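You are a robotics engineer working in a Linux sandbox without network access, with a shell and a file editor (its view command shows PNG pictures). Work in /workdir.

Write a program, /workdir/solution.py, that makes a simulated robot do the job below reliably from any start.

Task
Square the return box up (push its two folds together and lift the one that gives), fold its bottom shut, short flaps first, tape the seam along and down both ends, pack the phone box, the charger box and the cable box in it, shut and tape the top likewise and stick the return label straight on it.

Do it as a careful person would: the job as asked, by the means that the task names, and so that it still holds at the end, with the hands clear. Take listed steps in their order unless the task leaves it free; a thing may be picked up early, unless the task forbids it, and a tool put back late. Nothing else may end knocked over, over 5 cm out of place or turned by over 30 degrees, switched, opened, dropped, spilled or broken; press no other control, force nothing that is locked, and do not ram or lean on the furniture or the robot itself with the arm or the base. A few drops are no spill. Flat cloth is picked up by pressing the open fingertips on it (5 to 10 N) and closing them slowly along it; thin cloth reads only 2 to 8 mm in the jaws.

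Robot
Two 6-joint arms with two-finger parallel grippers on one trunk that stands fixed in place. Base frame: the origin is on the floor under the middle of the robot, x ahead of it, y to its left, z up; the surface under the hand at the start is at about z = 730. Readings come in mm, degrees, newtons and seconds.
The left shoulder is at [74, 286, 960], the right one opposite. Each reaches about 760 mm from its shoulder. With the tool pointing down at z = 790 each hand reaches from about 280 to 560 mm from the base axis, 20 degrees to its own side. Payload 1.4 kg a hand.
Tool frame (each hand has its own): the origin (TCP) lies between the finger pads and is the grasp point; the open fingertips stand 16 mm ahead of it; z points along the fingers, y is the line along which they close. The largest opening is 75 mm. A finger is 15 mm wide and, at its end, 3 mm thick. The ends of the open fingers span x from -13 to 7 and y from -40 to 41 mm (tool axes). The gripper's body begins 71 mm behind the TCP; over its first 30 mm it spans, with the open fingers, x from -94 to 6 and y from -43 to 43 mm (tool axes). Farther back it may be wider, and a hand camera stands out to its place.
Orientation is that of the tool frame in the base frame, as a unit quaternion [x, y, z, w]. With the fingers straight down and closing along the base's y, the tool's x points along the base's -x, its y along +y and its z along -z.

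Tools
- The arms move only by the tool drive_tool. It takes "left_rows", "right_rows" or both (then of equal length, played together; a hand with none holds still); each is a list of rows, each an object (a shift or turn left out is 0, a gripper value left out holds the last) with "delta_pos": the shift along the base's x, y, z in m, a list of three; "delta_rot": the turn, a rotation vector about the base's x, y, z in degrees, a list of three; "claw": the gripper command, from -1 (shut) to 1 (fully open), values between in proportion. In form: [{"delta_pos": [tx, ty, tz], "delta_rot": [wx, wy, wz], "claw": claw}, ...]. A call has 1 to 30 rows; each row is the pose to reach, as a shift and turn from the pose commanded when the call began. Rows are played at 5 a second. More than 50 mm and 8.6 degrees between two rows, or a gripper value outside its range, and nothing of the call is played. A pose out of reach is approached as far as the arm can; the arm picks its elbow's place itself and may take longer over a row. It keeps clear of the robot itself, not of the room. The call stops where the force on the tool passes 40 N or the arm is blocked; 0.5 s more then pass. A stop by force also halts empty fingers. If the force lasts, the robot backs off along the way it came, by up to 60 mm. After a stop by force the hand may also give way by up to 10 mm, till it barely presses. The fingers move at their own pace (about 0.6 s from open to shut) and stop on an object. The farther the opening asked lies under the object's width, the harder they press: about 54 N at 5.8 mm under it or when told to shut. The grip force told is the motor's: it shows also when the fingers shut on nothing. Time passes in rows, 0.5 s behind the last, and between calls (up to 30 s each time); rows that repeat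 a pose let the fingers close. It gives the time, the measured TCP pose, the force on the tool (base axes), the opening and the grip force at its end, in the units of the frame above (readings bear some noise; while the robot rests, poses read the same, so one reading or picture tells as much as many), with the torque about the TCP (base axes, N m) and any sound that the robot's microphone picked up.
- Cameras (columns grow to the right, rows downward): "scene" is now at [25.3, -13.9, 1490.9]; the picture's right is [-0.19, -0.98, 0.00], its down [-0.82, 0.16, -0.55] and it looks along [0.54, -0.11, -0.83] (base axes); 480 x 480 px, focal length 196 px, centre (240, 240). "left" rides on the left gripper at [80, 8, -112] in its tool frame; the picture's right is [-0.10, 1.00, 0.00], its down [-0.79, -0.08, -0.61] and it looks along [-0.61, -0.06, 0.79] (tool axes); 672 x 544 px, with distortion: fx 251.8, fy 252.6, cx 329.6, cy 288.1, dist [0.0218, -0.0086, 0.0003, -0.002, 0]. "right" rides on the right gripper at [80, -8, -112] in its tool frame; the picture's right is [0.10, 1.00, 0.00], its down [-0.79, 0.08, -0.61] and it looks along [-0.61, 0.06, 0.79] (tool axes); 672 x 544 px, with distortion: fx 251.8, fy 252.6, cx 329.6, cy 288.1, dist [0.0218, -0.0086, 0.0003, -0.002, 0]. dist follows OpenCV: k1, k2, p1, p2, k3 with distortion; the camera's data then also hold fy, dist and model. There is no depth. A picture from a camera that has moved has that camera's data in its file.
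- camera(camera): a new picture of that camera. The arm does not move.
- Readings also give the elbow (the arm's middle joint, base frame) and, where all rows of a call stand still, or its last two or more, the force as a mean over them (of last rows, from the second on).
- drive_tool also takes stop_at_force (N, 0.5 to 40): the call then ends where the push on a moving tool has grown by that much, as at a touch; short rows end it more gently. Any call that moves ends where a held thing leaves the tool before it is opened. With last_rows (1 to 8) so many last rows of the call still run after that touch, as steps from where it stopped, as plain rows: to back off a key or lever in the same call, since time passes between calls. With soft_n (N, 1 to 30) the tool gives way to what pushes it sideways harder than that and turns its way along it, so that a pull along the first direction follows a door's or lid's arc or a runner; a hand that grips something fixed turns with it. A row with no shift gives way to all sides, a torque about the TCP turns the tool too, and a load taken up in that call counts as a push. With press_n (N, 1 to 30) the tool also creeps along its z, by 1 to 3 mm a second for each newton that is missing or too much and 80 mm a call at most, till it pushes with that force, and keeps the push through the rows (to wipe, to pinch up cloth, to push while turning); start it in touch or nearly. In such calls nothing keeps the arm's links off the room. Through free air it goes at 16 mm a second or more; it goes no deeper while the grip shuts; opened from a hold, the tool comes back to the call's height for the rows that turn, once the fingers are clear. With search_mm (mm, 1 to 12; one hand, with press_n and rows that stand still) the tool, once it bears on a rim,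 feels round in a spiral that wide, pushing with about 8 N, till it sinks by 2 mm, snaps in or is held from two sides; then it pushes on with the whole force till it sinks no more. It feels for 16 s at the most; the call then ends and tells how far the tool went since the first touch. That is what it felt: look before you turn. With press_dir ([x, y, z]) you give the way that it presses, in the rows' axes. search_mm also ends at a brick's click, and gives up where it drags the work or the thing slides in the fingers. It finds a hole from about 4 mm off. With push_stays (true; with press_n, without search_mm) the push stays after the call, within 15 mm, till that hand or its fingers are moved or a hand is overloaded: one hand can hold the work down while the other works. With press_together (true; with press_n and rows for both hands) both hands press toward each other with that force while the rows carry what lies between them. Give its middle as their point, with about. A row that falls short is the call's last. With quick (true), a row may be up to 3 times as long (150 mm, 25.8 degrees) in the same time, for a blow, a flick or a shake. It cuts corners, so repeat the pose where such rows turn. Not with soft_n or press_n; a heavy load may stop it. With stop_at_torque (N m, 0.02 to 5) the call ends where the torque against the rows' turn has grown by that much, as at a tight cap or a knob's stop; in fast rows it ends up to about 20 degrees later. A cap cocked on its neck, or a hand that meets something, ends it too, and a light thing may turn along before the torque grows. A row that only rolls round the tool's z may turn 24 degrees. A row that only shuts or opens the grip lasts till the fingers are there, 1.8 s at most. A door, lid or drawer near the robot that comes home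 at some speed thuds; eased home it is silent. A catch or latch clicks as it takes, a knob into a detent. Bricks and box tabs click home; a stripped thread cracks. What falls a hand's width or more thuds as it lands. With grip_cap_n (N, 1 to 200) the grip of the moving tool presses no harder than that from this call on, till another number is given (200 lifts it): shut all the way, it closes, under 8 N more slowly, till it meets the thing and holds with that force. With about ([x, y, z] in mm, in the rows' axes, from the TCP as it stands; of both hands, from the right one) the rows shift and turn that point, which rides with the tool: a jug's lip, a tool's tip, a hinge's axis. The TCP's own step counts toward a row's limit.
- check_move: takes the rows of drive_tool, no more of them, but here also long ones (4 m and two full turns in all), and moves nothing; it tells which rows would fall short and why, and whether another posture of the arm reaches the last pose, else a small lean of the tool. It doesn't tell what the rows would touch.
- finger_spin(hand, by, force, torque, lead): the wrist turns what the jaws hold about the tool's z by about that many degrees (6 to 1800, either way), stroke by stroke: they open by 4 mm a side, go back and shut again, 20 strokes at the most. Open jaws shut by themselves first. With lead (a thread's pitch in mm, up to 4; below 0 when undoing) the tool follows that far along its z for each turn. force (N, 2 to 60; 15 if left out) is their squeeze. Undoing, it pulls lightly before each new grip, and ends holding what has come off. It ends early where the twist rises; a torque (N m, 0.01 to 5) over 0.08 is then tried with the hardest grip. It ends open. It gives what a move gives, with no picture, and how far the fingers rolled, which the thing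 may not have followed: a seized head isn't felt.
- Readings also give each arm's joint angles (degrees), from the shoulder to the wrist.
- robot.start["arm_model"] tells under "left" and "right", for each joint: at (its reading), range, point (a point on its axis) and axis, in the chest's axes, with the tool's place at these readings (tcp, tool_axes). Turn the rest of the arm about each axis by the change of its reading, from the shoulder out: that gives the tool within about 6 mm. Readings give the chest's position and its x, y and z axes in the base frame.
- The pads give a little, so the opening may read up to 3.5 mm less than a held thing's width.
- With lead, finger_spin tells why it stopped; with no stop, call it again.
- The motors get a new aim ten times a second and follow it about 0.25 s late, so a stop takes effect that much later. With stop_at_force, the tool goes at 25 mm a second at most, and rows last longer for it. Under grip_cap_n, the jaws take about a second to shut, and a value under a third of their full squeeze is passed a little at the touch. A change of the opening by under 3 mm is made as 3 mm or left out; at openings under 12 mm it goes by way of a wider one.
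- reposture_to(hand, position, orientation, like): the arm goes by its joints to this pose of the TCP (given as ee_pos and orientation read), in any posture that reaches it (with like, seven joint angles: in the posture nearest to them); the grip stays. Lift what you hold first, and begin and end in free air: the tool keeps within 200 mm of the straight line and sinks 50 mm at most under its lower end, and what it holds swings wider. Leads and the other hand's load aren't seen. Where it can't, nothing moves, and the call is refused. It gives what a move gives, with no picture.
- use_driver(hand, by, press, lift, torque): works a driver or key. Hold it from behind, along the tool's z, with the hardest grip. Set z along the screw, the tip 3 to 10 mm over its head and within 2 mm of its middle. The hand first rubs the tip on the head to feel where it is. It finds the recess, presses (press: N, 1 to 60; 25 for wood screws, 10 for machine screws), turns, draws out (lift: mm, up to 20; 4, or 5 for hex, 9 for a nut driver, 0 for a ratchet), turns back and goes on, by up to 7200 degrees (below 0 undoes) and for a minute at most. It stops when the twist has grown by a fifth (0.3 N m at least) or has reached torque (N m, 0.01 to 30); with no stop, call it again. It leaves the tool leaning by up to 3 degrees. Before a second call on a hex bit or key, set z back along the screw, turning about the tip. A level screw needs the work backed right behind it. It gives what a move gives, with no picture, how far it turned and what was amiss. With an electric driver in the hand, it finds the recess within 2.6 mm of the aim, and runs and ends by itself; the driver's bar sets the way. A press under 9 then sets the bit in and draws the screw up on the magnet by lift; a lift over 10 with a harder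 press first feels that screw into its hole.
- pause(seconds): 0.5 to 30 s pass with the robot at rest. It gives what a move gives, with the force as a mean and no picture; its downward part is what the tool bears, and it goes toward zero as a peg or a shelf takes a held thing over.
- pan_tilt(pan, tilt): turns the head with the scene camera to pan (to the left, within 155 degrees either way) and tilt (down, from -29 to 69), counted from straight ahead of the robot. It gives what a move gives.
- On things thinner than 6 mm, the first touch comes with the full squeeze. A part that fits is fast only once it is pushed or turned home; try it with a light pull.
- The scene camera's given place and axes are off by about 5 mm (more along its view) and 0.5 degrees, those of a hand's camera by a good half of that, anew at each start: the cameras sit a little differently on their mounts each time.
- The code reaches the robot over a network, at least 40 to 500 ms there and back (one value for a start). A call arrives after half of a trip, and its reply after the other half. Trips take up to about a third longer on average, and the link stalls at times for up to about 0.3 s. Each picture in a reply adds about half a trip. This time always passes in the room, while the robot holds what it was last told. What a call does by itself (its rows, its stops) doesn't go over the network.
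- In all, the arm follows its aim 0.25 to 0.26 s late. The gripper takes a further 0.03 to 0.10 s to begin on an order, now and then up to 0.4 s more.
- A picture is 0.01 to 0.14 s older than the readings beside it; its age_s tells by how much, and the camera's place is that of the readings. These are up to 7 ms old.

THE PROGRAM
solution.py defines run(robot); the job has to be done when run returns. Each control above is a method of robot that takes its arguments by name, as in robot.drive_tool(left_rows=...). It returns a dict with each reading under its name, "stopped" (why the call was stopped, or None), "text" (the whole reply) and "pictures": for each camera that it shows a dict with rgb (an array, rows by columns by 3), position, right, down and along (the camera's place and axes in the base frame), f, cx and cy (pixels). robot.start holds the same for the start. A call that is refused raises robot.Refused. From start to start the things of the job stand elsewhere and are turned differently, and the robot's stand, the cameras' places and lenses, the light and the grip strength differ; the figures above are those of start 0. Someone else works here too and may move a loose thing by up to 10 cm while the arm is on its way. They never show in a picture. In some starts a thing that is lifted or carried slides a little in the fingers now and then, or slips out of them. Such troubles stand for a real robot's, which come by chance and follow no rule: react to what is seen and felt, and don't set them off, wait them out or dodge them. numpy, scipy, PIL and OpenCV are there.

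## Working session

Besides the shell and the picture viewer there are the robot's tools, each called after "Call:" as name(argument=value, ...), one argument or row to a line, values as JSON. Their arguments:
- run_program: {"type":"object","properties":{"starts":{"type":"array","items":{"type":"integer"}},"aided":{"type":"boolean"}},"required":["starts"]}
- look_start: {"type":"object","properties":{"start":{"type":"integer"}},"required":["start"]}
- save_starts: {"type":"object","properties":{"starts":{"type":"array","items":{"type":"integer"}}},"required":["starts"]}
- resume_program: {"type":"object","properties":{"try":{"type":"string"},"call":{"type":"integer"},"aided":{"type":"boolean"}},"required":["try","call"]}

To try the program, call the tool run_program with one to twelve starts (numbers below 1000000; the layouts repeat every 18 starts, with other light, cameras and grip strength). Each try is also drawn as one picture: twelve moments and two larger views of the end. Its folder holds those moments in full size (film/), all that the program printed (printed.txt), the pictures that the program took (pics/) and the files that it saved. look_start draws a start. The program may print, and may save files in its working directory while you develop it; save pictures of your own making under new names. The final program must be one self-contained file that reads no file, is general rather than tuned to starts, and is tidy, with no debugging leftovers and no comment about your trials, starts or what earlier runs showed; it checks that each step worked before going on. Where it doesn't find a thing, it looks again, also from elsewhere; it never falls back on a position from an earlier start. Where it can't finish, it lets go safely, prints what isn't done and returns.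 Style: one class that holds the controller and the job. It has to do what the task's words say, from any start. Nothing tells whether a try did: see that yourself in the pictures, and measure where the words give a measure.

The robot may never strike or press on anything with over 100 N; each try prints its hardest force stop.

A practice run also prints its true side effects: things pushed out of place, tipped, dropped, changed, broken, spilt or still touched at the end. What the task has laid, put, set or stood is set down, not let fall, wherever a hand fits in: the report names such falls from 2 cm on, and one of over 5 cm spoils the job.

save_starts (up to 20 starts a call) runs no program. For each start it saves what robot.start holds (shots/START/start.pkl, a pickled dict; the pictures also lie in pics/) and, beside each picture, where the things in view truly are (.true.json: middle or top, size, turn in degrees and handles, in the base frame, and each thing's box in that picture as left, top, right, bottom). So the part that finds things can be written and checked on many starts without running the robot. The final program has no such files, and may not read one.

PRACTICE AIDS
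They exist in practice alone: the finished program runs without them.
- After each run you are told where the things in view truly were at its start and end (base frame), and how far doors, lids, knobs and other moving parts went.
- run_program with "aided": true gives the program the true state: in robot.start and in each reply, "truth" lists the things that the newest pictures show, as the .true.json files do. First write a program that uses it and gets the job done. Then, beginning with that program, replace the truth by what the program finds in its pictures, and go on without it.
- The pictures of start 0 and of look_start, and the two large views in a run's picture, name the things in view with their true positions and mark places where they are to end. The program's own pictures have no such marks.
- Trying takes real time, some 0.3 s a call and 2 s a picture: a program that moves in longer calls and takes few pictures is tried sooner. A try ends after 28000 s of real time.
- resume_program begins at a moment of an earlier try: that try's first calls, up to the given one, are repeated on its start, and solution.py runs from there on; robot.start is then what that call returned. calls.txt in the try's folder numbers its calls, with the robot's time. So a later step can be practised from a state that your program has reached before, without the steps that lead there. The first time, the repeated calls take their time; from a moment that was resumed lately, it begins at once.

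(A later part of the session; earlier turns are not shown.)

```bash
cd /workdir && ls && wc -l src/* && cat mk && cat t/s1.py && cat t/devtail.py
```

```text
__pycache__
dev
mk
pics
runs
shots
solution.py
src
start0
t
tmp
   230 src/a_geo.py
   208 src/b_things.py
   245 src/c_ctl.py
   304 src/d_see.py
   220 src/e_hand.py
   474 src/f_box.py
   108 src/g_job.py
     4 src/z_run.py
  1793 total
#!/bin/bash
# mk [script]: build solution.py, with a dev script or plain
cd /workdir
if [ -n "$1" ]; then cat src/[a-y]_*.py t/devtail.py t/$1.py > solution.py; else cat src/[a-z]_*.py | grep -v 'self.note(\|self.share' > solution.py; fi
python3 -m py_compile solution.py && wc -l solution.py

RESUME, LOUD, RETRY, PEEK, STOP = None, False, 4, (), None
def script(p):
    p.work()


import pickle, copy, time, traceback, glob
import sys, types, os
T0 = os.popen('date +%T').read().strip()
sys.modules["devspot"] = types.ModuleType("devspot"); sys.modules["devspot"].Spot = Spot; Spot.__module__ = "devspot"
np.set_printoptions(suppress=True, linewidth=220, precision=1)
PEEK, STOP = (), None
NAMES = dict(phone='phone box', charger='charger box', cable='cable box', label='return label', gun='red tape gun', sticker='return label', leaflet='box leaflet')


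class Counting:
    def __init__(s, robot):
        s.r, s.n, s.T, s.start, s.Refused = robot, 0, {}, robot.start, robot.Refused
    def __getattr__(s, name):
        def call(**k):
            r = getattr(s.r, name)(**k)
            s.n += 1
            s.last = r
            odd = [(k, v) for k, v in r.items() if "out of reach" in k or k == "stopped" and v]
            if odd: say("  ! %d %s %s" % (s.n, name, str(odd)[:200]), True, s.n)
            for t in r.get("truth") or []:
                s.T[t["name"].replace("return box ", "")] = dict(t, n=s.n)
            return r
        return call


FULL = []


def say(line, always=False, n=0):
    FULL.append("%d %s" % (n, line))
    if LOUD or always: print(line)


def ints(v):
    return " ".join("%d" % round(x) if np.isfinite(x) else "?" for x in np.ravel(v))


class Dev(Packer):
    gauge, troubles_ = None, 0
    def __init__(self, robot):
        super().__init__(Counting(robot))
        self.marks_, self.log_ = {}, []
    def state_(self):
        return {k: v for k, v in self.__dict__.items() if k not in ("robot", "marks_", "log_", "troubles_")}
    def mark(self, name):
        self.now = {k: v for k, v in self.now.items() if k not in ("pictures", "truth")}
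        FULL.append("%d @ %s t%.0f %s" % (self.robot.n, name, self.now["time"], os.popen("date +%T").read().strip()))
        self.marks_[name] = copy.deepcopy((self.state_(), self.robot.n, self.robot.T))
        print("@", name, self.robot.n, end="\n" if LOUD else " ")
    def resume(self, run, name):
        state, self.robot.n, self.robot.T = pickle.load(open(glob.glob("/workdir/runs/%s/marks.pkl" % run)[0], "rb"))[name]
        self.__dict__.update(state); self.at_rest = False
    def note(self, *what):
        line = " ".join(map(str, ["  ", *what, *["%s[%s] w%.1f" % (h[0], ints(self.miss(h) @ turned(self.things["box"][2] * Z)), self.width(h)) for h in HANDS]]))
        say(line, what[0] == "review", self.robot.n)
        if what[0] in PEEK:
            for c in CAMERAS: self.picture(c)
            print("peek#%d" % (len(self.log_) - 3), "truth", ints(self.truth("box", self.robot.n - 4)), "mine", ints(self.things["box"]))
    def picture(self, camera):
        view = super().picture(camera)
        self.now = {k: v for k, v in self.now.items() if k not in ("pictures", "truth")}
        self.log_.append(dict(camera=camera, pic=self.robot.last["pictures"][camera], n=self.robot.n, state=copy.deepcopy(self.state_())))
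        return view
    def to_mine(self, p):
        p = np.array(p, float)
        return p if self.gauge is None else turned(self.gauge[2] * Z) @ p + [*self.gauge[:2], 0]
    def truth(self, name, since=0):
        T = {k: t for k, t in self.robot.T.items() if t["n"] > since}
        g = 0 if self.gauge is None else self.gauge[2]
        if name != "box":
            t = T.get(NAMES[name])
            return np.r_[self.to_mine(t["centre"])[:2], t["yaw"] + g] if t else np.full(3, np.nan)
        H = {k: (self.to_mine(t["pivot"]), t["now"]) for k, t in T.items() if "flap" in k and "pivot" in t}
        end = "top" if self.bottom_shut else "bottom"
        P = lambda s: np.mean([H[k][0] for k in ("%s top flap" % s, "%s bottom flap" % s) if k in H] or [np.full(3, np.nan)], 0)
        F = lambda s: H.get("%s %s flap" % (s, end), (0, np.nan))[1]
        if self.stance == "standing":
            E = lambda s: H.get("%s %s flap" % (s, end), (P(s),))[0]
            sides = sorted(("left", "right"), key=lambda s: -E(s)[1]) + sorted(("front", "back"), key=lambda s: E(s) @ heading(self.things["box"][2] + 90))
            u, w = E(sides[1]) - E(sides[0]), E(sides[3]) - E(sides[2])
            return np.r_[np.nanmean([E(sides[0]) + u / 2, E(sides[2]) + w / 2], 0)[:2], bearing(u), wrap(bearing(w) - bearing(u)), [F(s) for s in sides]]
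        if self.things["box"][3] < 10 and "return box" in T:
            t = T["return box"]
            return np.r_[self.to_mine(t["centre"] + 70 * heading(t["yaw"]))[:2], t["yaw"] + g]
        u, w = P("right") - P("left"), P("back") - P("front")
        return np.r_[(P("left") + u / 2)[:2], bearing(u), np.degrees(np.arctan2(w[2], w @ unit(u))), [F(s) for s in ("left", "right", "front", "back")]]
    def calibrate(self, views):
        tally = super().calibrate(views)
        names = [n for n in ("phone", "charger", "cable", "label", "gun") if n in self.things and np.isfinite(self.truth(n)[0])]
        if names:
            A, B = np.array([self.truth(n)[:2] for n in names]), np.array([self.things[n][:2] for n in names])
            ok = np.linalg.norm(A - B, axis=1) < 30
            a, b = (A[ok] - A[ok].mean(0)) @ [1, 1j], (B[ok] - B[ok].mean(0)) @ [1, 1j]
            turn = np.degrees(np.angle((b * a.conj()).sum()))
            self.gauge = np.r_[B[ok].mean(0) - turned(turn * Z)[:2, :2] @ A[ok].mean(0), turn]
            print("gauge", self.gauge, "share %.2f" % np.divide(*sum(tally.values()).sum(0)))
        return tally
    def look(self, name, *a, **k):
        n, first, err, before = self.robot.n, len(self.log_), None, self.things[name].copy()
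        try:
            return super().look(name, *a, **k)
        except RuntimeError as e:
            err = e
            raise
        finally:
            t, s = self.truth(name, n), self.things[name]
            for l in self.log_[first:]:
                l.update(name=name, truth=t, found=s.copy(), first=first, T=copy.deepcopy({k: v for k, v in self.robot.T.items() if v["n"] > n}))
            if name in self.carried():
                t = self.robot.T.get(NAMES[name]); c = self.parts(name, True)
                h = next(h for h in HANDS if self.held[h] and self.held[h].name == name)
                o, a = self.in_hand(h); pos, ax = self.tool(h)
                mid = pos + ax @ (o + a @ (Z * (29 if name == "gun" else ITEMS[name][2] / 2)))
                say(" ".join(map(str, ["inhand#%d" % first, name, "FAIL" if err else "", s, "true-mine uwz", ints((self.to_mine(t["centre"]) - mid) @ turned(self.things["box"][2] * Z)) if t else "?", "| %.2f %d" % self.share])), err, n)
                t = s = before = np.zeros(3)
            d = s[:len(t)] - t
            d[2] = wrap(d[2], 360 if name == "gun" else 90 if name == "sticker" else 180)
            if name in self.carried(): pass
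            else:
                say(" ".join(["look#%d" % first, name, "FAIL" if err else "", ints(s), "| err", ints(d), "| exp", ints((before - s)[:3]), "| %.2f %d" % self.share]), err or np.nanmax(np.r_[0, np.abs(d[:3])]) > 7 or np.abs(before - s)[:2].max() > 25, n)
    def attempt(self, *steps):
        name = getattr(steps[0], "__name__", None) or steps[0].args[0]
        if name not in ("recover", "left", "right"):
            key = name + str(sum(k.rstrip("0123456789") == name for k in self.marks_))
            self.mark(key)
            if key == STOP: raise KeyboardInterrupt
        trouble = super().attempt(*steps)
        if trouble:
            print("TROUBLE", self.robot.n, repr(trouble), [f.name + ":%d" % f.lineno for f in traceback.extract_tb(trouble.__traceback__)][1:][-4:])
            self.troubles_ += 1
            if self.troubles_ > RETRY: raise KeyboardInterrupt
        return trouble


def run(robot):
    p = Dev(robot)
    if RESUME: p.resume(*RESUME)
    try:
        script(p)
    except (Exception, KeyboardInterrupt) as e:
        print("ERR", p.robot.n, repr(e), [(f.name, f.lineno) for f in traceback.extract_tb(e.__traceback__)][1:][-5:])
    finally:
        pickle.dump(p.marks_, open("marks.pkl", "wb"))
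        open("full.txt", "w").write("\n".join(FULL))
        for l in p.log_: l["pic"] = dict(l["pic"], rgb=cv2.imencode(".png", np.asarray(l["pic"]["rgb"], np.uint8))[1])
        pickle.dump(p.log_, open("log.pkl", "wb"))
        print("end", p.robot.n, "t%.0f" % p.now["time"], "cpu %.0f" % time.process_time(), "pics", len(p.log_), T0, os.popen("date +%T").read().strip())
```

```bash
cd /workdir && cat src/a_geo.py src/b_things.py
```

```text
"""Square up, fold, tape, pack and label a return box with two soft arms.

Lengths are in mm, angles in degrees, forces in N, all in the base frame.
For the box, u runs along its long walls to the robot's right and w across them, away from it.
"""
import contextlib
import functools
import heapq
import itertools
from collections import Counter, namedtuple
from types import SimpleNamespace

import cv2
import numpy as np
from scipy.spatial.distance import cdist
from scipy.spatial.transform import Rotation

X, Y, Z = np.eye(3)
TABLE = 730.0

# ---------------------------------------------------------------- the robot
HANDS = ("left", "right")
CAMERAS = ("scene", *HANDS)
BASES = {"left": np.array([60, 300, 960.0]), "right": np.array([60, -300, 960.0])}
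OTHER = {"left": "right", "right": "left"}
LIMITS = np.array([[-148, 173], [-88, 118], [20, 175], [-88, 88], [2, 178], [-118, 118]], float)
STIFFNESS = np.array([80, 80, 80, 10, 10, 10.0])      # N m per radian between command and reading
FLEX = np.array([0.0, 0.03, 0.03, 0.68, 0.5, 0.5])    # degrees per N m between reading and link
OFFSETS = np.array([0, 0.3, -0.5, 1.2, 0, 0]), np.array([0.5, 0.4, 0.5, 2.3, 1.2, 2.2])    # of the readings: mean and spread
ZEROED = np.array([0, 36, 89, 53, 86, 2.0])           # the posture in which the offsets do not move the TCP
ZERO_ERROR = {"left": np.array([1.7, 1.9, 3.4]), "right": np.array([1.7, -1.9, 3.4])}
PARK = np.array([-38, -5, 85, 62, 90, 0.0])
WATCH = {"left": np.array([-18, 18, 111, 69, 30, 66.0]), "right": np.array([-41, 13, 88, 71, 56, -51.0])}
END_VIEW = np.array([-27, 14, 95, 43, 37, -98.0])
SURVEY = np.array([[14, 14, 93, 24, 70, -74], [8, 38, 57, 72, 47, 10], [-13, 37, 85, 67, 41, 34], [-7, 29, 95, 70, 50, 73],
                   [48, 21, 74, 70, 114, 82], [62, -6, 131, 9, 134, 83], [63, 5, 113, 70, 126, -84]], float)
OPEN = 75.0
TCP = np.zeros(3)
TIP = np.array([-3.0, 0, 16])
FINGER = np.array([(16, -13, 3), (-11, -23, 10), (-30, -42, 19), (-48, -68, 30), (-56, -90, 32), (-71, -94, 32)], float)
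GRIPPER = np.array([(x, y, z, 0) for x in np.linspace(-94, 6, 6) for y in np.linspace(-43, 43, 5) for z in (-71, -87)]
                   + [(-44, 0, z, 32) for z in (-100, -125, -150, -175)]
                   + [(x, 0, -122, 6) for x in (0, 20, 40, 60)] + [(85, 0, -118, 21)], float)

Spot = namedtuple("Spot", "point axes at opening push", defaults=(TIP, None, TCP))
Spot.__doc__ = "The tool, turned to axes, has its point `at` on `point` and exerts the force `push` there."


def unit(v):
    return np.asarray(v, float) / np.linalg.norm(v)


def cos(angle):
    return np.cos(np.radians(angle))


def sin(angle):
    return np.sin(np.radians(angle))


def heading(angle):
    return cos(angle) * X + sin(angle) * Y


def bearing(v):
    return np.degrees(np.arctan2(v[1], v[0]))


def wrap(angle, period=360):
    return (angle + period / 2) % period - period / 2


def near(state, goal, slack):
    """Whether a state (x, y, yaw) is within the slack (mm, degrees) of the goal."""
    return np.linalg.norm(state[:2] - goal[:2]) < slack[0] and abs(wrap(state[2] - goal[2])) <= slack[1]


def turned(rotvec):
    return Rotation.from_rotvec(np.radians(rotvec)).as_matrix()


def turn_of(matrix):
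    return np.degrees(Rotation.from_matrix(matrix).as_rotvec())


def frame(z, x):
    """Axes with this z, and with x as near to the given one as may be."""
    z = unit(z)
    x = unit(x - (x @ z) * z)
    return np.column_stack([x, np.cross(z, x), z])


def pose_of(spot):
    return spot.point - spot.axes @ spot.at, spot.axes


def moved(spot, shift=TCP, **changes):
    return spot._replace(point=spot.point + shift, **changes)


def above(spot, rise, back=0):
    """The spot raised and drawn back along the fingers, without its push."""
    return moved(spot, rise * Z - back * spot.axes[:, 2], push=TCP)


def stride(start, goal):
    """The shift and the turn that lead from one spot to another."""
    position, axes = pose_of(start)
    return goal.point - position - axes @ goal.at, turn_of(goal.axes @ axes.T)


def line(start, goal, count):
    """So many spots on the straight way from one spot to another."""
    shift, spin = stride(start, goal)
    return [Spot(goal.point - rest * shift, turned(-rest * spin) @ goal.axes, goal.at) for rest in np.arange(count)[::-1] / count]


def on(state, spot, height=TABLE):
    """A spot given in the axes of a thing with this state (x, y, yaw), in the base frame."""
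    turn = turned(state[2] * Z)
    return spot._replace(point=turn @ spot.point + [*state[:2], height], axes=turn @ spot.axes, push=turn @ spot.push)


def arm_chain(base, q):
    """Shoulder, elbow, knuckle, wrist and TCP, and the tool's axes, for one or many sets of joint angles."""
    side = np.sign(base[1])
    swing, shoulder, elbow, knuckle, yaw, roll = np.moveaxis(q, -1, 0)[..., None]
    out = cos(swing) * X - side * sin(swing) * Y

    def ray(angle):
        return sin(angle) * out + cos(angle) * Z

    pitch = shoulder + elbow + knuckle
    z = sin(yaw) * ray(pitch) - side * cos(yaw) * np.cross(Z, out)
    x = cos(roll) * ray(pitch + 90) - side * sin(roll) * np.cross(z, ray(pitch + 90))
    links = [base + 20 * out, 264 * ray(shoulder),
             245 * ray(shoulder + elbow) + 60 * ray(shoulder + elbow - 90), 74 * ray(pitch), 166.3 * z + 44 * x]
    return np.cumsum(np.stack(links, -2), -2), np.stack([x, np.cross(z, x), z], -1)


def tool_pose(base, q):
    points, axes = arm_chain(base, q)
    return points[..., 4, :], axes


def joints_for(base, position, axes):
    """Joint angles that give a pose of the TCP; NaN where it is out of reach."""
    side = np.sign(base[1])
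    x, z = axes[:, 0], axes[:, 2]
    wrist = position - 166.3 * z - 44 * x - base
    out = heading(bearing(wrist))
    pitch = wrap(np.degrees(np.arctan2(z @ out, z[2])) - 135) + 135
    far, high = wrist @ out - 20 - 74 * sin(pitch), wrist[2] - 74 * cos(pitch)
    upper, lower = 264.0, np.hypot(245, 60)
    stretch = (far ** 2 + high ** 2 - upper ** 2 - lower ** 2) / (2 * upper * lower)
    if abs(stretch) > 1:
        return np.full(6, np.nan)
    bend = np.degrees(np.arccos(stretch))
    shoulder = np.degrees(np.arctan2(far, high) - np.arctan2(lower * sin(bend), upper + lower * cos(bend)))
    elbow = bend + np.degrees(np.arctan2(60, 245))
    yaw = np.degrees(np.arcsin(np.clip(z[1] * out[0] - z[0] * out[1], -1, 1)))
    level = cos(pitch) * out - sin(pitch) * Z
    roll = np.degrees(np.arctan2(np.linalg.det([level, x, z]), level @ x))
    return np.array([-side * bearing(wrist), shoulder, elbow, pitch - shoulder - elbow, 90 + side * yaw, -side * roll])


def joint_room(q):
    """How far the joint nearest to its end is from it."""
    return np.nan_to_num(np.minimum(q - LIMITS[:, 0], LIMITS[:, 1] - q).min(-1), nan=-99)


def joint_torques(hand, q, loads):
    """Torques (N m) that forces at points of the tool, given as (point, force), put on the joints."""
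    (shoulder, elbow, knuckle, wrist, tcp), axes = arm_chain(BASES[hand], q)
    side = np.sign(BASES[hand][1])
    across = heading(90 - side * q[0])
    pivots = np.array([BASES[hand], shoulder, elbow, knuckle, wrist, wrist])
    spins = np.array([-side * Z, across, across, across, -side * unit(np.cross(across, wrist - knuckle)), -side * axes[:, 2]])
    moment = sum((np.cross(tcp + axes @ at - pivots, force) for at, force in loads), np.zeros((6, 3)))
    return (spins * moment).sum(1) / 1000


def flex(hand, q, loads):
    """How far the links bend beyond the readings under the gripper's weight and these loads."""
    return FLEX * joint_torques(hand, q, loads + [(np.array([-44, 0, -96.0]), -9 * Z)])


def hand_balls(opening):
    """The gripper as balls (x, y, z, radius) in the tool's axes."""
    balls = []
    for z in (16, 7, -2, -11, -20, -30, -40, -48, -56, -68):
        back, thick = (np.interp(-z, -FINGER[:, 0], FINGER[:, i]) for i in (1, 2))
        for x in np.linspace(back, 6, 2 + int((6 - back) / 24)):
            balls += [(x, s * (opening / 2 + t), z, 0) for s in (1, -1) for t in (0, thick)]
    return np.vstack([balls, GRIPPER])


def arm_balls(base, q, balls):
    """The given balls of the hand and those of the arm's links in the base frame."""
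    points, axes = arm_chain(base, q)
    on_hand = points[..., 4:, :] + balls[:, :3] @ np.swapaxes(axes, -1, -2)
    place = np.r_[0.2:1:0.2, 1:2.01:0.125, 2.5, 3]
    share = np.maximum(0, 1 - np.abs(place[:, None] - np.arange(5)))
    radii = np.r_[balls[:, 3], np.interp(place, (0, 1, 1.3, 2, 3), (44, 52, 52, 40, 36))]
    centres = np.concatenate([on_hand, share @ points], -2)
    return np.concatenate([centres, np.broadcast_to(radii[:, None], centres.shape[:-1] + (1,))], -1)


def apart(one, other):
    """The least distance from one or many sets of balls (..., n, 4) to another set."""
    distance = (cdist(one[..., :3].reshape(-1, 3), other[:, :3]) - other[:, 3]).min(1)
    return (distance.reshape(one.shape[:-1]) - one[..., 3]).min(-1)


def block(centre, size, axes=np.eye(3)):
    return np.asarray(centre, float), axes, np.asarray(size, float) / 2


def gap(balls, blocks):
    """The least distance from the balls (..., n, 4) to any of the blocks; below zero inside."""
    least = np.full(balls.shape[:-2], 999.0)
    for centre, axes, half in blocks:
        d = np.abs((balls[..., :3] - centre) @ axes) - half
        away = np.sqrt((np.maximum(d, 0) ** 2).sum(-1)) + np.minimum(d.max(-1), 0) - balls[..., 3]
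        least = np.minimum(least, away.min(-1))
    return least


TRUNK = [block((45, 0, 867), (250, 880, 44)), block((0, 0, 1200), (120, 120, 600))]
TABLE_TOP = block((500, 0, TABLE - 100), (2000, 3000, 200))


# ---------------------------------------------------------------- the things
ITEMS = {"phone": np.array([138, 58, 30.0]), "charger": np.array([70, 50, 34.0]), "cable": np.array([85, 46, 26.0])}
LABEL_HEIGHT = 805.0
LABEL_OFFSET = 20    # from the seam to the middle of the stuck label
# How a thing differs from the table in log(red / green), log(blue / green) and log(green), scaled to about one.
COLOURS = {"box": (1.8, -1.8, 0), "phone": (3, -3, 1.2), "label": (0, 0, 3.5), "leaflet": (1, -1, 4), "charger": (-1.6, 1.6, 0),
           "cable": (0.5, -1.2, 0), "gun": (1.6, 1.6, 0), "sticker": (-1.2, 1.2, 1)}
GRID = np.stack(np.meshgrid(np.arange(150, 1000, 4.0), np.arange(-950, 600, 4.0), 0, indexing="ij"), -1)[:, :, 0]
FLAPS = ("left", "right", "near", "far")
FOLDS = ((0, 0, 0, 0), (0, 55, 0, 0), (55, 55, 0, 0), (85, 85, 42, 0), (85, 85, 42, 42), (90, 90, 90, 90))
LEANING = 25         # a flap that stays in by more than this is creased
FITS = 0.55          # the share of a thing's outline that the pictures must bear out
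TRIES = 5
# Width in the jaws, squeeze, weight and centre of mass.
GRIPS = {"phone": (58, 20, 2.0, 15 * Z), "charger": (49.5, 20, 0.8, 17 * Z), "cable": (45.5, 20, 0.6, 13 * Z), "gun": (22, 200, 5.0, np.array([10, -5, 29.0]))}
# How an item is held to go into the box (pitch, offset) and where it goes (u, w, headings of the tool's x, height).
PACKING = {"phone": (16, 24, 0, 0, (0, 180), 8), "charger": (0, 16, -29, -10, (-90,), 38), "cable": (0, 22, 29, -5, (-90,), 38)}
ROLLER = np.array([140.5, -49.5, 29])
HOVER = 75.0
ASIDE = 170          # the work keeps to the right of this y
# Where the arms can do each piece of the work (x, y, yaw).
SQUARING, SQUARED = np.array([425, -140, -86.0]), np.array([418, -45, -86.0])
FOLDING, TAPING = np.array([480, -212, -64.0]), np.array([420, -152, -49.0])
LYING, FILLING = np.array([470, -130, -75.0]), np.array([355, -5, -119.0])
GUN_STAND = np.array([390, -543, 47.0])


def placed(parts, origin, axes):
    return [(origin + axes @ centre, axes @ turn, half) for centre, turn, half in parts]


def balls_of(parts):
    """Points on the edges and faces of blocks, as balls without a radius."""
    points = np.vstack([centre + np.array(list(itertools.product(*[np.linspace(-h, h, 2 + int(h / 25)) if h > 3 else [0] for h in half]))) @ axes.T
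                        for centre, axes, half in parts])
    return np.c_[points, np.zeros(len(points))]


def board(start, along, length, across, width, outward):
    """A panel of card, from the middle of one edge of its inner face."""
    return block(start + along * length / 2 + 2 * outward, (length, width, 4), np.column_stack([along, across, outward]))


def box_parts(skew, flaps, far_end):
    """The box about its middle: x along the long walls, z toward the end whose flaps are given."""
    short, slant = cos(skew) * X + sin(skew) * Y, sin(skew) * X - cos(skew) * Y
    walls = [(-95 * X, -slant, short, 140, 42), (95 * X, slant, short, 140, 42), (-70 * short, -Y, X, 190, 46), (70 * short, Y, X, 190, 46)]
    parts = [board(middle - height * Z, Z, 2 * height, across, width, out) for middle, out, across, width, height in walls]
    for end, angles in ((Z, flaps), (-Z, [far_end] * 4)):
        for (middle, out, across, width, height), angle in zip(walls, angles):
            along, outward = cos(angle) * end - sin(angle) * out, cos(angle) * out + sin(angle) * end
            parts.append(board(middle + 2 * (out - outward) + height * end, along, 70, across, width - 2, outward))
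    return parts


def gun_parts(whole):
    """The tape gun about its middle, lying on its side: its red handle and hub, or all of it."""
    handle = [block((-92, -17, 0), (122, 22, 34))]
    if whole:
        return handle + [block((32, 8.5, 0), (100, 100, 58), turned(angle * Z)) for angle in (0, 45)] + [block((115, -38, 0), (76, 50, 58))]
    return handle + [block((32, 8.5, 27), (72, 19.3, 1), turned(angle * Z)) for angle in range(0, 180, 30)]


def shape(name, whole):
    """Blocks about the place on the table under a thing: what shows of it in its colour, or all of it."""
    if name == "gun":
        return placed(gun_parts(whole), 29 * Z, np.eye(3))
    if name == "leaflet":
        return [block((0, -31, 132), (420, 3, 295), turned(-26 * X))]
    if name == "feeder":
        return [block((0, 26, 37), (120, 118, 74))]
    if name == "label":
        return [block((0, 0, LABEL_HEIGHT - TABLE), (76, 114, 0.4))] + shape("feeder", whole) * whole
    if name == "sticker":
        return [block((0, 0, 97), (114, 76, 0.4))]
    size = ITEMS[name]
    return [block(size[2] * Z, (*size[:2], 0.4))] if name == "phone" and not whole else [block(size[2] / 2 * Z, size)]


def item_grasp(name, flip, pitch, lean, off):
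    """A grasp from above across an item, in its own axes."""
    _, width, height = ITEMS[name]
    x, opening = heading(flip), min(OPEN, width + 22)
    tip = max(height - 19, 6 + opening / 2 * sin(abs(lean)) + 10 * sin(abs(pitch)))
    return Spot((off + 16 * sin(pitch)) * x + tip * Z, turned(lean * x) @ frame(-Z, x) @ turned(pitch * Y), 16 * Z, opening)


def gun_grasp(along, flip, pitch, lean):
    """A grasp from above across the tape gun's handle, in the gun's own axes."""
    return Spot(np.array([along, -17, 25 + 30 * sin(abs(lean))]), turned(lean * X) @ frame(-Z, heading(flip)) @ turned(pitch * Y), TCP, 60)


def short_spot(side, angle, away=0, rho=57, force=0, lean=None):
    """Closed fingertips on the outside of a short flap (-1 left, 1 right), from the middle of the box's rim."""
    along, normal = cos(angle) * Z - side * sin(angle) * X, sin(angle) * Z + side * cos(angle) * X
    tilt, lean = np.interp(angle, (15, 70), (80, 50)), lean or np.interp(angle, (25, 80), (0.15, 0.03))
    axes = frame(lean * Y - Z if side > 0 else sin(tilt) * X - cos(tilt) * Z, -Y)
    return Spot(95 * side * X - 48 * Y + rho * along + (5 + away) * normal, axes, TIP, 0, -force * normal)


def long_spot(side, angle):
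    """Fingers round the left end of a long flap (-1 near, 1 far), from the middle of the box's rim."""
    along = cos(angle) * Z - side * sin(angle) * Y
    return Spot(72 * side * Y - 89 * X + 4 * Z + 54 * along, frame(cos(18) * X - sin(18) * along, -along), TCP, 45)


def sheet_spot(ahead, rise, pitch, swivel, opening=0):
    """Fingers over and under the near end of a sheet that lies along x."""
    return Spot(ahead * X + rise * Z, turned(pitch * Y) @ frame(heading(swivel), heading(swivel + 90)), TIP, opening)


def peeling(label, swivel):
    """Spots that lead onto the label's free end (four) and then draw it off its feeder."""
    path = ((-50, 60), (-25, 0), (-20, 0), (18, 0), (13, 10), (-12, 20), (-45, 28), (-65, 50), (-65, 115))
    return [on(label + [0, 0, 90], sheet_spot(ahead - 57, rise, 10, swivel, 22 * (i < 4)), LABEL_HEIGHT) for i, (ahead, rise) in enumerate(path)]


def laying(swivel):
    """Spots, from the middle of the box's rim, that let the hanging label down on the top (six) and then come out from under it."""
    path = ((-41, 106, 8), (-31, 66, 8), (-31, 39, 8), (-35, 28, 14), (-38, 18, 21), (-39, 11, 26),
            (-39, 17, 26), (-49, 18, 26), (-61, 20, 26), (-81, 24, 26), (-110, 46, 26), (-110, 100, 26))
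    return [moved(sheet_spot(*pose, swivel, 13 * (i > 5)), LABEL_OFFSET * Y) for i, pose in enumerate(path)]


def dab(ahead, aside, rise=0, force=0):
    """Closed fingertips on the stuck label, from the middle of the box's rim."""
    return Spot(np.array([ahead, LABEL_OFFSET + aside, 6.0 + rise]), frame(0.35 * Y - 0.05 * X - Z, -Y), TIP, 0, -force * Z)


# ---------------------------------------------------------------- pictures
def project(view, eye, points):
    """Pixels of points for a camera at eye (position, axes)."""
    local = (points - eye[0]) @ eye[1]
    depth = np.maximum(local[..., 2], 1.0)
    x, y = np.clip(local[..., 0] / depth, -2, 2), np.clip(local[..., 1] / depth, -2, 2)
    k1, k2, p1, p2 = view.dist[:4]
    r = x * x + y * y
    gain = 1 + k1 * r + k2 * np.minimum(r, 4) ** 2
    return np.stack([x * gain + 2 * p1 * x * y + p2 * (r + 2 * x * x), y * gain + p1 * (r + 2 * y * y) + 2 * p2 * x * y], -1) * view.focal + view.centre


def sample(image, pixels):
    """The image at the pixels; NaN outside of it."""
    flat = pixels.reshape(-1, 2).astype(np.float32)
    padded = np.concatenate([flat, np.zeros((-len(flat) % 1024 or 1024, 2), np.float32)]).reshape(-1, 1024, 2)
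    values = cv2.remap(image, padded, None, cv2.INTER_LINEAR, borderValue=(np.nan,) * 3)
    return values.reshape(-1, *image.shape[2:])[:len(flat)].reshape(pixels.shape[:-1] + image.shape[2:])


def first_hits(origin, points, parts):
    """For each point and part, how far past the point the ray to it enters the part; inf if it never does."""
    centres, axes, halves = map(np.array, zip(*parts))
    distance = np.linalg.norm(points - origin, axis=1, keepdims=True)
    ray = np.einsum("nk,mkj->nmj", (points - origin) / distance, axes) + 1e-12
    start = np.einsum("mk,mkj->mj", origin - centres, axes)
    a, b = (-halves - start) / ray, (halves - start) / ray
    enter, leave = np.minimum(a, b).max(-1), np.maximum(a, b).min(-1)
    return np.where((enter < leave) & (enter > 0), enter - distance, np.inf)


def outline(parts, others, origin, spacing):
    """Points where the parts stand out against what is behind them, seen from origin, spacing radians apart."""
    owner, local, along = [], [], []
    for index, (centre, axes, half) in enumerate(parts):
        seen_from = (origin - centre) @ axes
        for a in np.flatnonzero(half > 6):
            b, c = (a + 1) % 3, (a + 2) % 3
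            for signs in itertools.product((-1, 1), repeat=2):
                if (signs[0] * seen_from[b] > half[b]) != (signs[1] * seen_from[c] > half[c]):
                    count = 2 + int(2 * half[a] * np.hypot(seen_from[b], seen_from[c]) / (seen_from @ seen_from) / spacing)
                    edge = np.empty((count, 3))
                    edge[:, a], edge[:, [b, c]] = np.linspace(-1, 1, 2 * count + 1)[1::2] * (half[a] - 2), signs * half[[b, c]]
                    owner, local, along = owner + [index] * count, local + list(edge), along + [axes[:, a]] * count
    marks = SimpleNamespace(owner=np.array(owner), local=np.array(local))
    points = points_of(marks, parts)
    out = np.cross(points - origin, along)
    out *= np.sign(((points - np.array([part[0] for part in parts])[owner]) * out).sum(1))[:, None] / np.linalg.norm(out, axis=1, keepdims=True)
    behind = first_hits(origin, points + 4 * out, parts).min(1)
    keep = (first_hits(origin, points, parts + others).min(1) > -1.5) & (behind > 15)
    return SimpleNamespace(owner=marks.owner[keep], local=marks.local[keep], points=points[keep], out=out[keep], outer=np.isinf(behind[keep]))


def points_of(marks, parts):
    centres, axes, _ = map(np.array, zip(*parts))
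    return centres[marks.owner] + np.einsum("nij,nj->ni", axes[marks.owner], marks.local)


def contrast(view, name, inner, outer):
    """How much more the inner pixels look like the thing than the outer ones, up to 1; NaN where unseen."""
    return np.clip((sample(view.tones, inner) - sample(view.tones, outer)) @ COLOURS[name], -0.5, 1)


def find_edges(view, name, pixels, normals, outer, reach):
    """How far along each normal the picture shows the edge, and how clear it is (0 to 1)."""
    steps = np.arange(-reach - 1.5, reach + 1.6, 0.5)
    line = pixels[:, None] + steps[:, None] * normals[:, None]
    colour, tone = sample(view.rgb, line), sample(view.tones, line) @ COLOURS[name]
    slope = np.linalg.norm(colour[:, 4:-2] - colour[:, 2:-4], axis=-1) / (colour[:, 3:-3].sum(-1) + 60)
    likely = np.where(outer[:, None], np.clip(1.6 * (tone[:, :-6] - tone[:, 6:]), 0.02, 1), 0.5)
    slope, steps, rows = np.nan_to_num(slope), steps[3:-3], np.arange(len(pixels))
    peak = np.pad((slope[:, 1:-1] >= slope[:, :-2]) & (slope[:, 1:-1] > slope[:, 2:]), ((0, 0), (1, 1)))
    merit = np.nan_to_num(peak * np.sqrt(slope / 0.02) * likely)
    best = (merit * np.exp(-0.5 * (steps / reach) ** 2)).argmax(1).clip(1, len(steps) - 2)
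    before, here, after = (slope[rows, best + i] for i in (-1, 0, 1))
    fine = np.clip(0.25 * (after - before) / np.maximum(2 * here - before - after, 1e-9), -0.25, 0.25)
    return steps[best] + fine, np.where(np.isnan(tone).any(1), np.nan, np.minimum(merit[rows, best], 1))
```

```bash
cd /workdir && cat src/c_ctl.py
```

```text
class Packer:
    """The controller and the job. A step that goes wrong raises RuntimeError."""

    def __init__(self, robot):
        self.robot = robot
        self.now = robot.start
        self.offsets = {hand: np.zeros(6) for hand in HANDS}
        self.mounts = {camera: np.zeros(6) for camera in CAMERAS}
        self.opening = {hand: self.width(hand) for hand in HANDS}
        self.held = dict.fromkeys(HANDS)
        self.command, self.aim, self.give = {}, {}, {}
        self.things = {}
        self.homes = {}
        self.table = TABLE_TOP
        self.stance = "lying"
        self.at_rest = self.surveyed = self.bottom_shut = self.sealed = self.labelled = False
        self.swivel = None
        self.elbow_room = 30
        self.heard = []
        self.trim = np.zeros(3)
        self.random = np.random.default_rng(0)

    # ------------------------------------------------------------ readings
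    def width(self, hand):
        return self.now[hand + "_gripper_width"]

    def reading(self, hand):
        return np.array(self.now[hand + "_ee_pos"], float), Rotation.from_quat(self.now[hand + "_orientation"]).as_matrix()

    def read_joints(self, hand):
        return np.delete(np.array(self.now[hand + "_joint angles"], float), 2)

    def weights(self, hand):
        held = self.held[hand]
        return [(held.centre, -held.weight * Z)] if held else []

    def base(self, hand):
        """Where an arm with these offsets must be mounted to move as this one does."""
        (read, true), _ = tool_pose(BASES[hand], ZEROED + np.outer((0, 1), self.offsets[hand]))
        return BASES[hand] + read - true + ZERO_ERROR[hand]

    def joints(self, hand):
        """The true joint angles."""
        q, aim = self.read_joints(hand), self.aim[hand]
        return q + self.offsets[hand] + flex(hand, q, self.weights(hand) + [(aim.at, -aim.push)])

    def joints_at(self, hand, spot):
        return joints_for(self.base(hand), *pose_of(spot))

    def leeway(self, hand, spot):
        """How far from their ends the joints are with the tool at the spot."""
        return joint_room(self.joints_at(hand, spot) - self.offsets[hand])

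    def tool(self, hand, q=None):
        """The true pose of the TCP, now or at other joint angles."""
        return tool_pose(self.base(hand), self.joints(hand) if q is None else q)

    def where(self, hand, at=TIP):
        position, axes = self.tool(hand)
        return position + axes @ at

    def miss(self, hand):
        """From the aim to where that point of the tool has got to."""
        return self.where(hand, self.aim[hand].at) - self.aim[hand].point

    # ------------------------------------------------------------ motion
    def rebase(self):
        """Take the arms' present poses as their commands."""
        for hand in HANDS:
            position, axes = self.reading(hand)
            try:
                self.now = self.robot.reposture_to(hand=hand, position=position.tolist(), orientation=Rotation.from_matrix(axes).as_quat().tolist(),
                                                   like=list(self.now[hand + "_joint angles"]))
            except self.robot.Refused:
                pass
            self.command[hand] = position, axes
            q = joints_for(BASES[hand], position, axes)
            self.give[hand] = self.offsets[hand] + flex(hand, q, self.weights(hand))
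            self.aim[hand] = Spot(*self.tool(hand, q + self.give[hand]), TCP)

    def give_at(self, hand, spot):
        """True joint angles less those to command, so that the soft arm holds the spot with its push."""
        q = self.joints_at(hand, spot)
        loads = self.weights(hand) + [(spot.at, -spot.push)]
        return self.offsets[hand] + flex(hand, q, loads) + np.degrees(joint_torques(hand, q, loads) / STIFFNESS)

    def go(self, step=30.0, turn=6.0, rows=1, **paths):
        """Lead one hand or both in straight lines through a spot or a list of them."""
        paths = {hand: path if isinstance(path, list) else [path] for hand, path in paths.items()}
        commands = {hand: [] for hand in paths}
        last = {hand: (self.aim[hand], self.give[hand], self.opening[hand]) for hand in paths}
        for index in range(max(map(len, paths.values()))):
            goals = {hand: path[min(index, len(path) - 1)] for hand, path in paths.items()}
            strides = np.linalg.norm([stride(last[hand][0], spot) for hand, spot in goals.items()], axis=-1)
            count = max(rows, int(np.ceil((strides / [step, turn]).max())))
            for hand, spot in goals.items():
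                start, give0, opening0 = last[hand]
                way = [self.joints_at(hand, between) for between in line(start, spot, count)]
                if np.isnan(way).any() or self.leeway(hand, spot) < -1:
                    raise RuntimeError(f"the {hand} hand cannot reach its aim")
                give, opening = self.give_at(hand, spot), opening0 if spot.opening is None else spot.opening
                for t, q in zip(np.arange(1, count + 1) / count, way):
                    commands[hand].append((*tool_pose(BASES[hand], q - give0 - t * (give - give0)), opening0 + t * (opening - opening0)))
                last[hand] = spot, give, opening
        self.play(commands)
        for hand in paths:
            self.aim[hand], self.give[hand], self.opening[hand] = last[hand]

    def play(self, commands, **options):
        """Send commanded poses and openings as rows, splitting steps that are too long for one."""
        rows = {hand: [] for hand in commands}
        for poses in zip(*commands.values()):
            before = [row[-1] if row else self.command[hand] for hand, row in rows.items()]
            steps = [(b[0] - a[0], turn_of(b[1] @ a[1].T)) for a, b in zip(before, poses)]
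            count = 1 + int(max(max(np.linalg.norm(shift) / 48, np.linalg.norm(spin) / 8.3) for shift, spin in steps))
            for row, a, b, (shift, spin) in zip(rows.values(), before, poses, steps):
                row += [(a[0] + t * shift, turned(t * spin) @ a[1], b[2]) for t in np.arange(1, count + 1) / count]
        for first in range(0, max(map(len, rows.values())), 30):
            call = {}
            for hand, row in rows.items():
                position, axes = self.command[hand]
                call[hand + "_rows"] = [{"delta_pos": ((p - position) / 1000).tolist(), "delta_rot": turn_of(a @ axes.T).tolist(),
                                         "claw": float(np.clip(2 * opening / OPEN - 1, -1, 1))} for p, a, opening in row[first:first + 30]]
                self.command[hand] = row[first:first + 30][-1][:2]
            self.now, self.at_rest = self.robot.drive_tool(**call, **options), False
            self.heard += str(self.now.get("heard", "")).replace(",", " ").split()
            trouble = self.now["stopped"] or next((key for key in self.now if "out of reach" in key), None)
            if trouble:
                for hand in HANDS:
                    if "left the tool" in trouble and hand + " hand" in trouble:
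                        self.lose(hand)
                self.elbow_room += 8 * ("other arm" in self.now["text"])
                self.rebase()
                raise RuntimeError(trouble)

    def lose(self, hand):
        """Take what the hand held to lie under it."""
        held = self.held[hand]
        if held:
            position, axes = self.tool(hand)
            self.things[held.name] = np.array([*(position + axes @ held.origin)[:2], bearing(axes @ held.axes[:, 0])])
            self.held[hand] = None

    def grip(self, hand, opening, force=200):
        """Work the fingers with the arm still, and give the width they come to."""
        self.opening[hand] = opening
        self.play({hand: [(*self.command[hand], opening)] * (3 if opening else 6)}, grip_cap_n=force)
        return self.width(hand)

    def shift(self, hand, by, **options):
        """Move straight on from the aim and stop pushing."""
        self.go(**{hand: moved(self.aim[hand], by, push=TCP, opening=None)}, **options)

    # ------------------------------------------------------------ finding a way
    def balls(self, hand, opening=None):
        balls = hand_balls(self.opening[hand] if opening is None else opening)
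        return np.vstack([balls, self.held[hand].balls]) if self.held[hand] else balls

    def carried(self):
        return [held.name for held in self.held.values() if held]

    def obstacles(self, but=()):
        return [part for name in self.things if name not in (*but, *self.carried()) for part in self.parts(name, whole=True)]

    def clearance(self, hand, q, balls, blocks):
        """Room between the arm at joint angles q (n, 6) and the blocks, the table, the trunk and the other arm."""
        mine = arm_balls(self.base(hand), q, balls)
        theirs = arm_balls(self.base(OTHER[hand]), self.joints(OTHER[hand]), self.balls(OTHER[hand]))
        return np.minimum(gap(mine, blocks + TRUNK + [TABLE_TOP]), apart(mine, theirs) - self.elbow_room)

    def route(self, hand, start, goal, balls, blocks):
        """Joint angles along the shortest way found that keeps clear of everything."""
        base, ends = self.base(hand), np.array([start, goal])
        ends_room, ends_balls = self.clearance(hand, ends, balls, blocks), arm_balls(base, ends, balls[::16])[..., :3]

        def free(q, room):
            off = np.linalg.norm(arm_balls(base, q, balls[::16])[:, None, :, :3] - ends_balls, axis=-1).max(-1)
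            return self.clearance(hand, q, balls, blocks) >= np.minimum(room, (ends_room - 2 + 0.12 * off).min(-1))

        def length(a, b):
            return np.linalg.norm((b - a) * [9, 9, 7, 4.5, 3.5, 3], axis=-1)

        def between(a, b):
            return np.linspace(a, b, 2 + int(length(a, b) / 22))

        if free(between(start, goal), 35).all():
            return ends
        lifts = [joints_for(base, p + rise * Z - back * axes[:, 2], axes) for p, axes in zip(*tool_pose(base, ends))
                 for rise, back in ((50, 0), (120, 0), (200, 0), (0, 70), (60, 70))]
        for room, spread in ((35, 1.0), (22, 1.3), (12, 1.6)):
            loose = start + self.random.uniform(-0.1, 1.1, (60, 1)).clip(0, 1) * (goal - start)
            loose += spread * self.random.normal([0, -12, -4, 0, 0, 0], [12, 12, 14, 20, 14, 18], (60, 6))
            nodes = np.vstack([lifts, loose])
            nodes = nodes[joint_room(nodes - self.offsets[hand]) > 6]
            nodes = np.vstack([ends, nodes[free(nodes, room)]])
            queue, reached = [(0.0, 0.0, (0,))], set()
            while queue:
                _, cost, way = heapq.heappop(queue)
                if way[-1] in reached or len(way) > 1 and not free(between(*nodes[list(way[-2:])]), room).all():
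                    continue
                if way[-1] == 1:
                    return nodes[list(way)]
                reached.add(way[-1])
                for i in set(range(len(nodes))) - reached:
                    further = cost + length(nodes[way[-1]], nodes[i]) + 40
                    heapq.heappush(queue, (further + length(nodes[i], goal), further, way + (i,)))
        raise RuntimeError(f"no free way for the {hand} hand")

    def travel(self, hand, spot, but=()):
        """Bring the hand to the spot through free air, round whatever is in the way."""
        if self.leeway(hand, spot) < 0:
            raise RuntimeError(f"the {hand} hand cannot reach its aim")
        opening = self.opening[hand] if spot.opening is None else spot.opening
        start, goal = self.joints_at(hand, self.aim[hand]), self.joints_at(hand, spot)
        way = self.route(hand, start, goal, self.balls(hand, max(opening, self.opening[hand])), self.obstacles(but))
        spots = []
        for a, b in zip(way, way[1:]):
            positions, axes = self.tool(hand, np.linspace(a, b, 9))
            count = 1 + int(max(np.linalg.norm(np.diff(positions, axis=0), axis=1).max() / 34,
                                np.linalg.norm(turn_of(axes[1:] @ axes[:-1].transpose(0, 2, 1)), axis=1).max() / 7) * 8)
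            spots += [Spot(*self.tool(hand, a + t * (b - a)), TCP) for t in np.r_[1:count + 1, count] / count]
        spots[-1] = spot
        self.go(step=48, turn=8.3, **{hand: spots})

    def assume(self, hand, q):
        if np.abs(self.joints(hand) - q).max() > 4:
            self.travel(hand, Spot(*self.tool(hand, q), TCP))

    def park(self, *hands):
        for hand in hands or HANDS:
            self.assume(hand, PARK)

    def watch(self, *hands):
        """Hold the hands aside with their cameras on the work."""
        for hand in hands or HANDS:
            self.assume(hand, WATCH[hand])

    def can_reach(self, hand, spots, blocks, margin=5):
        """Whether the arm can hold each of the spots, clear of its joints' ends and of the blocks."""
        base = self.base(hand)
        q = np.array([joints_for(base, *pose_of(spot)) for spot in spots])
        return (joint_room(q - self.offsets[hand]).min() > margin
                and gap(arm_balls(base, q, hand_balls(spots[0].opening)), blocks + TRUNK + [TABLE_TOP]).min() > margin - 1)
```

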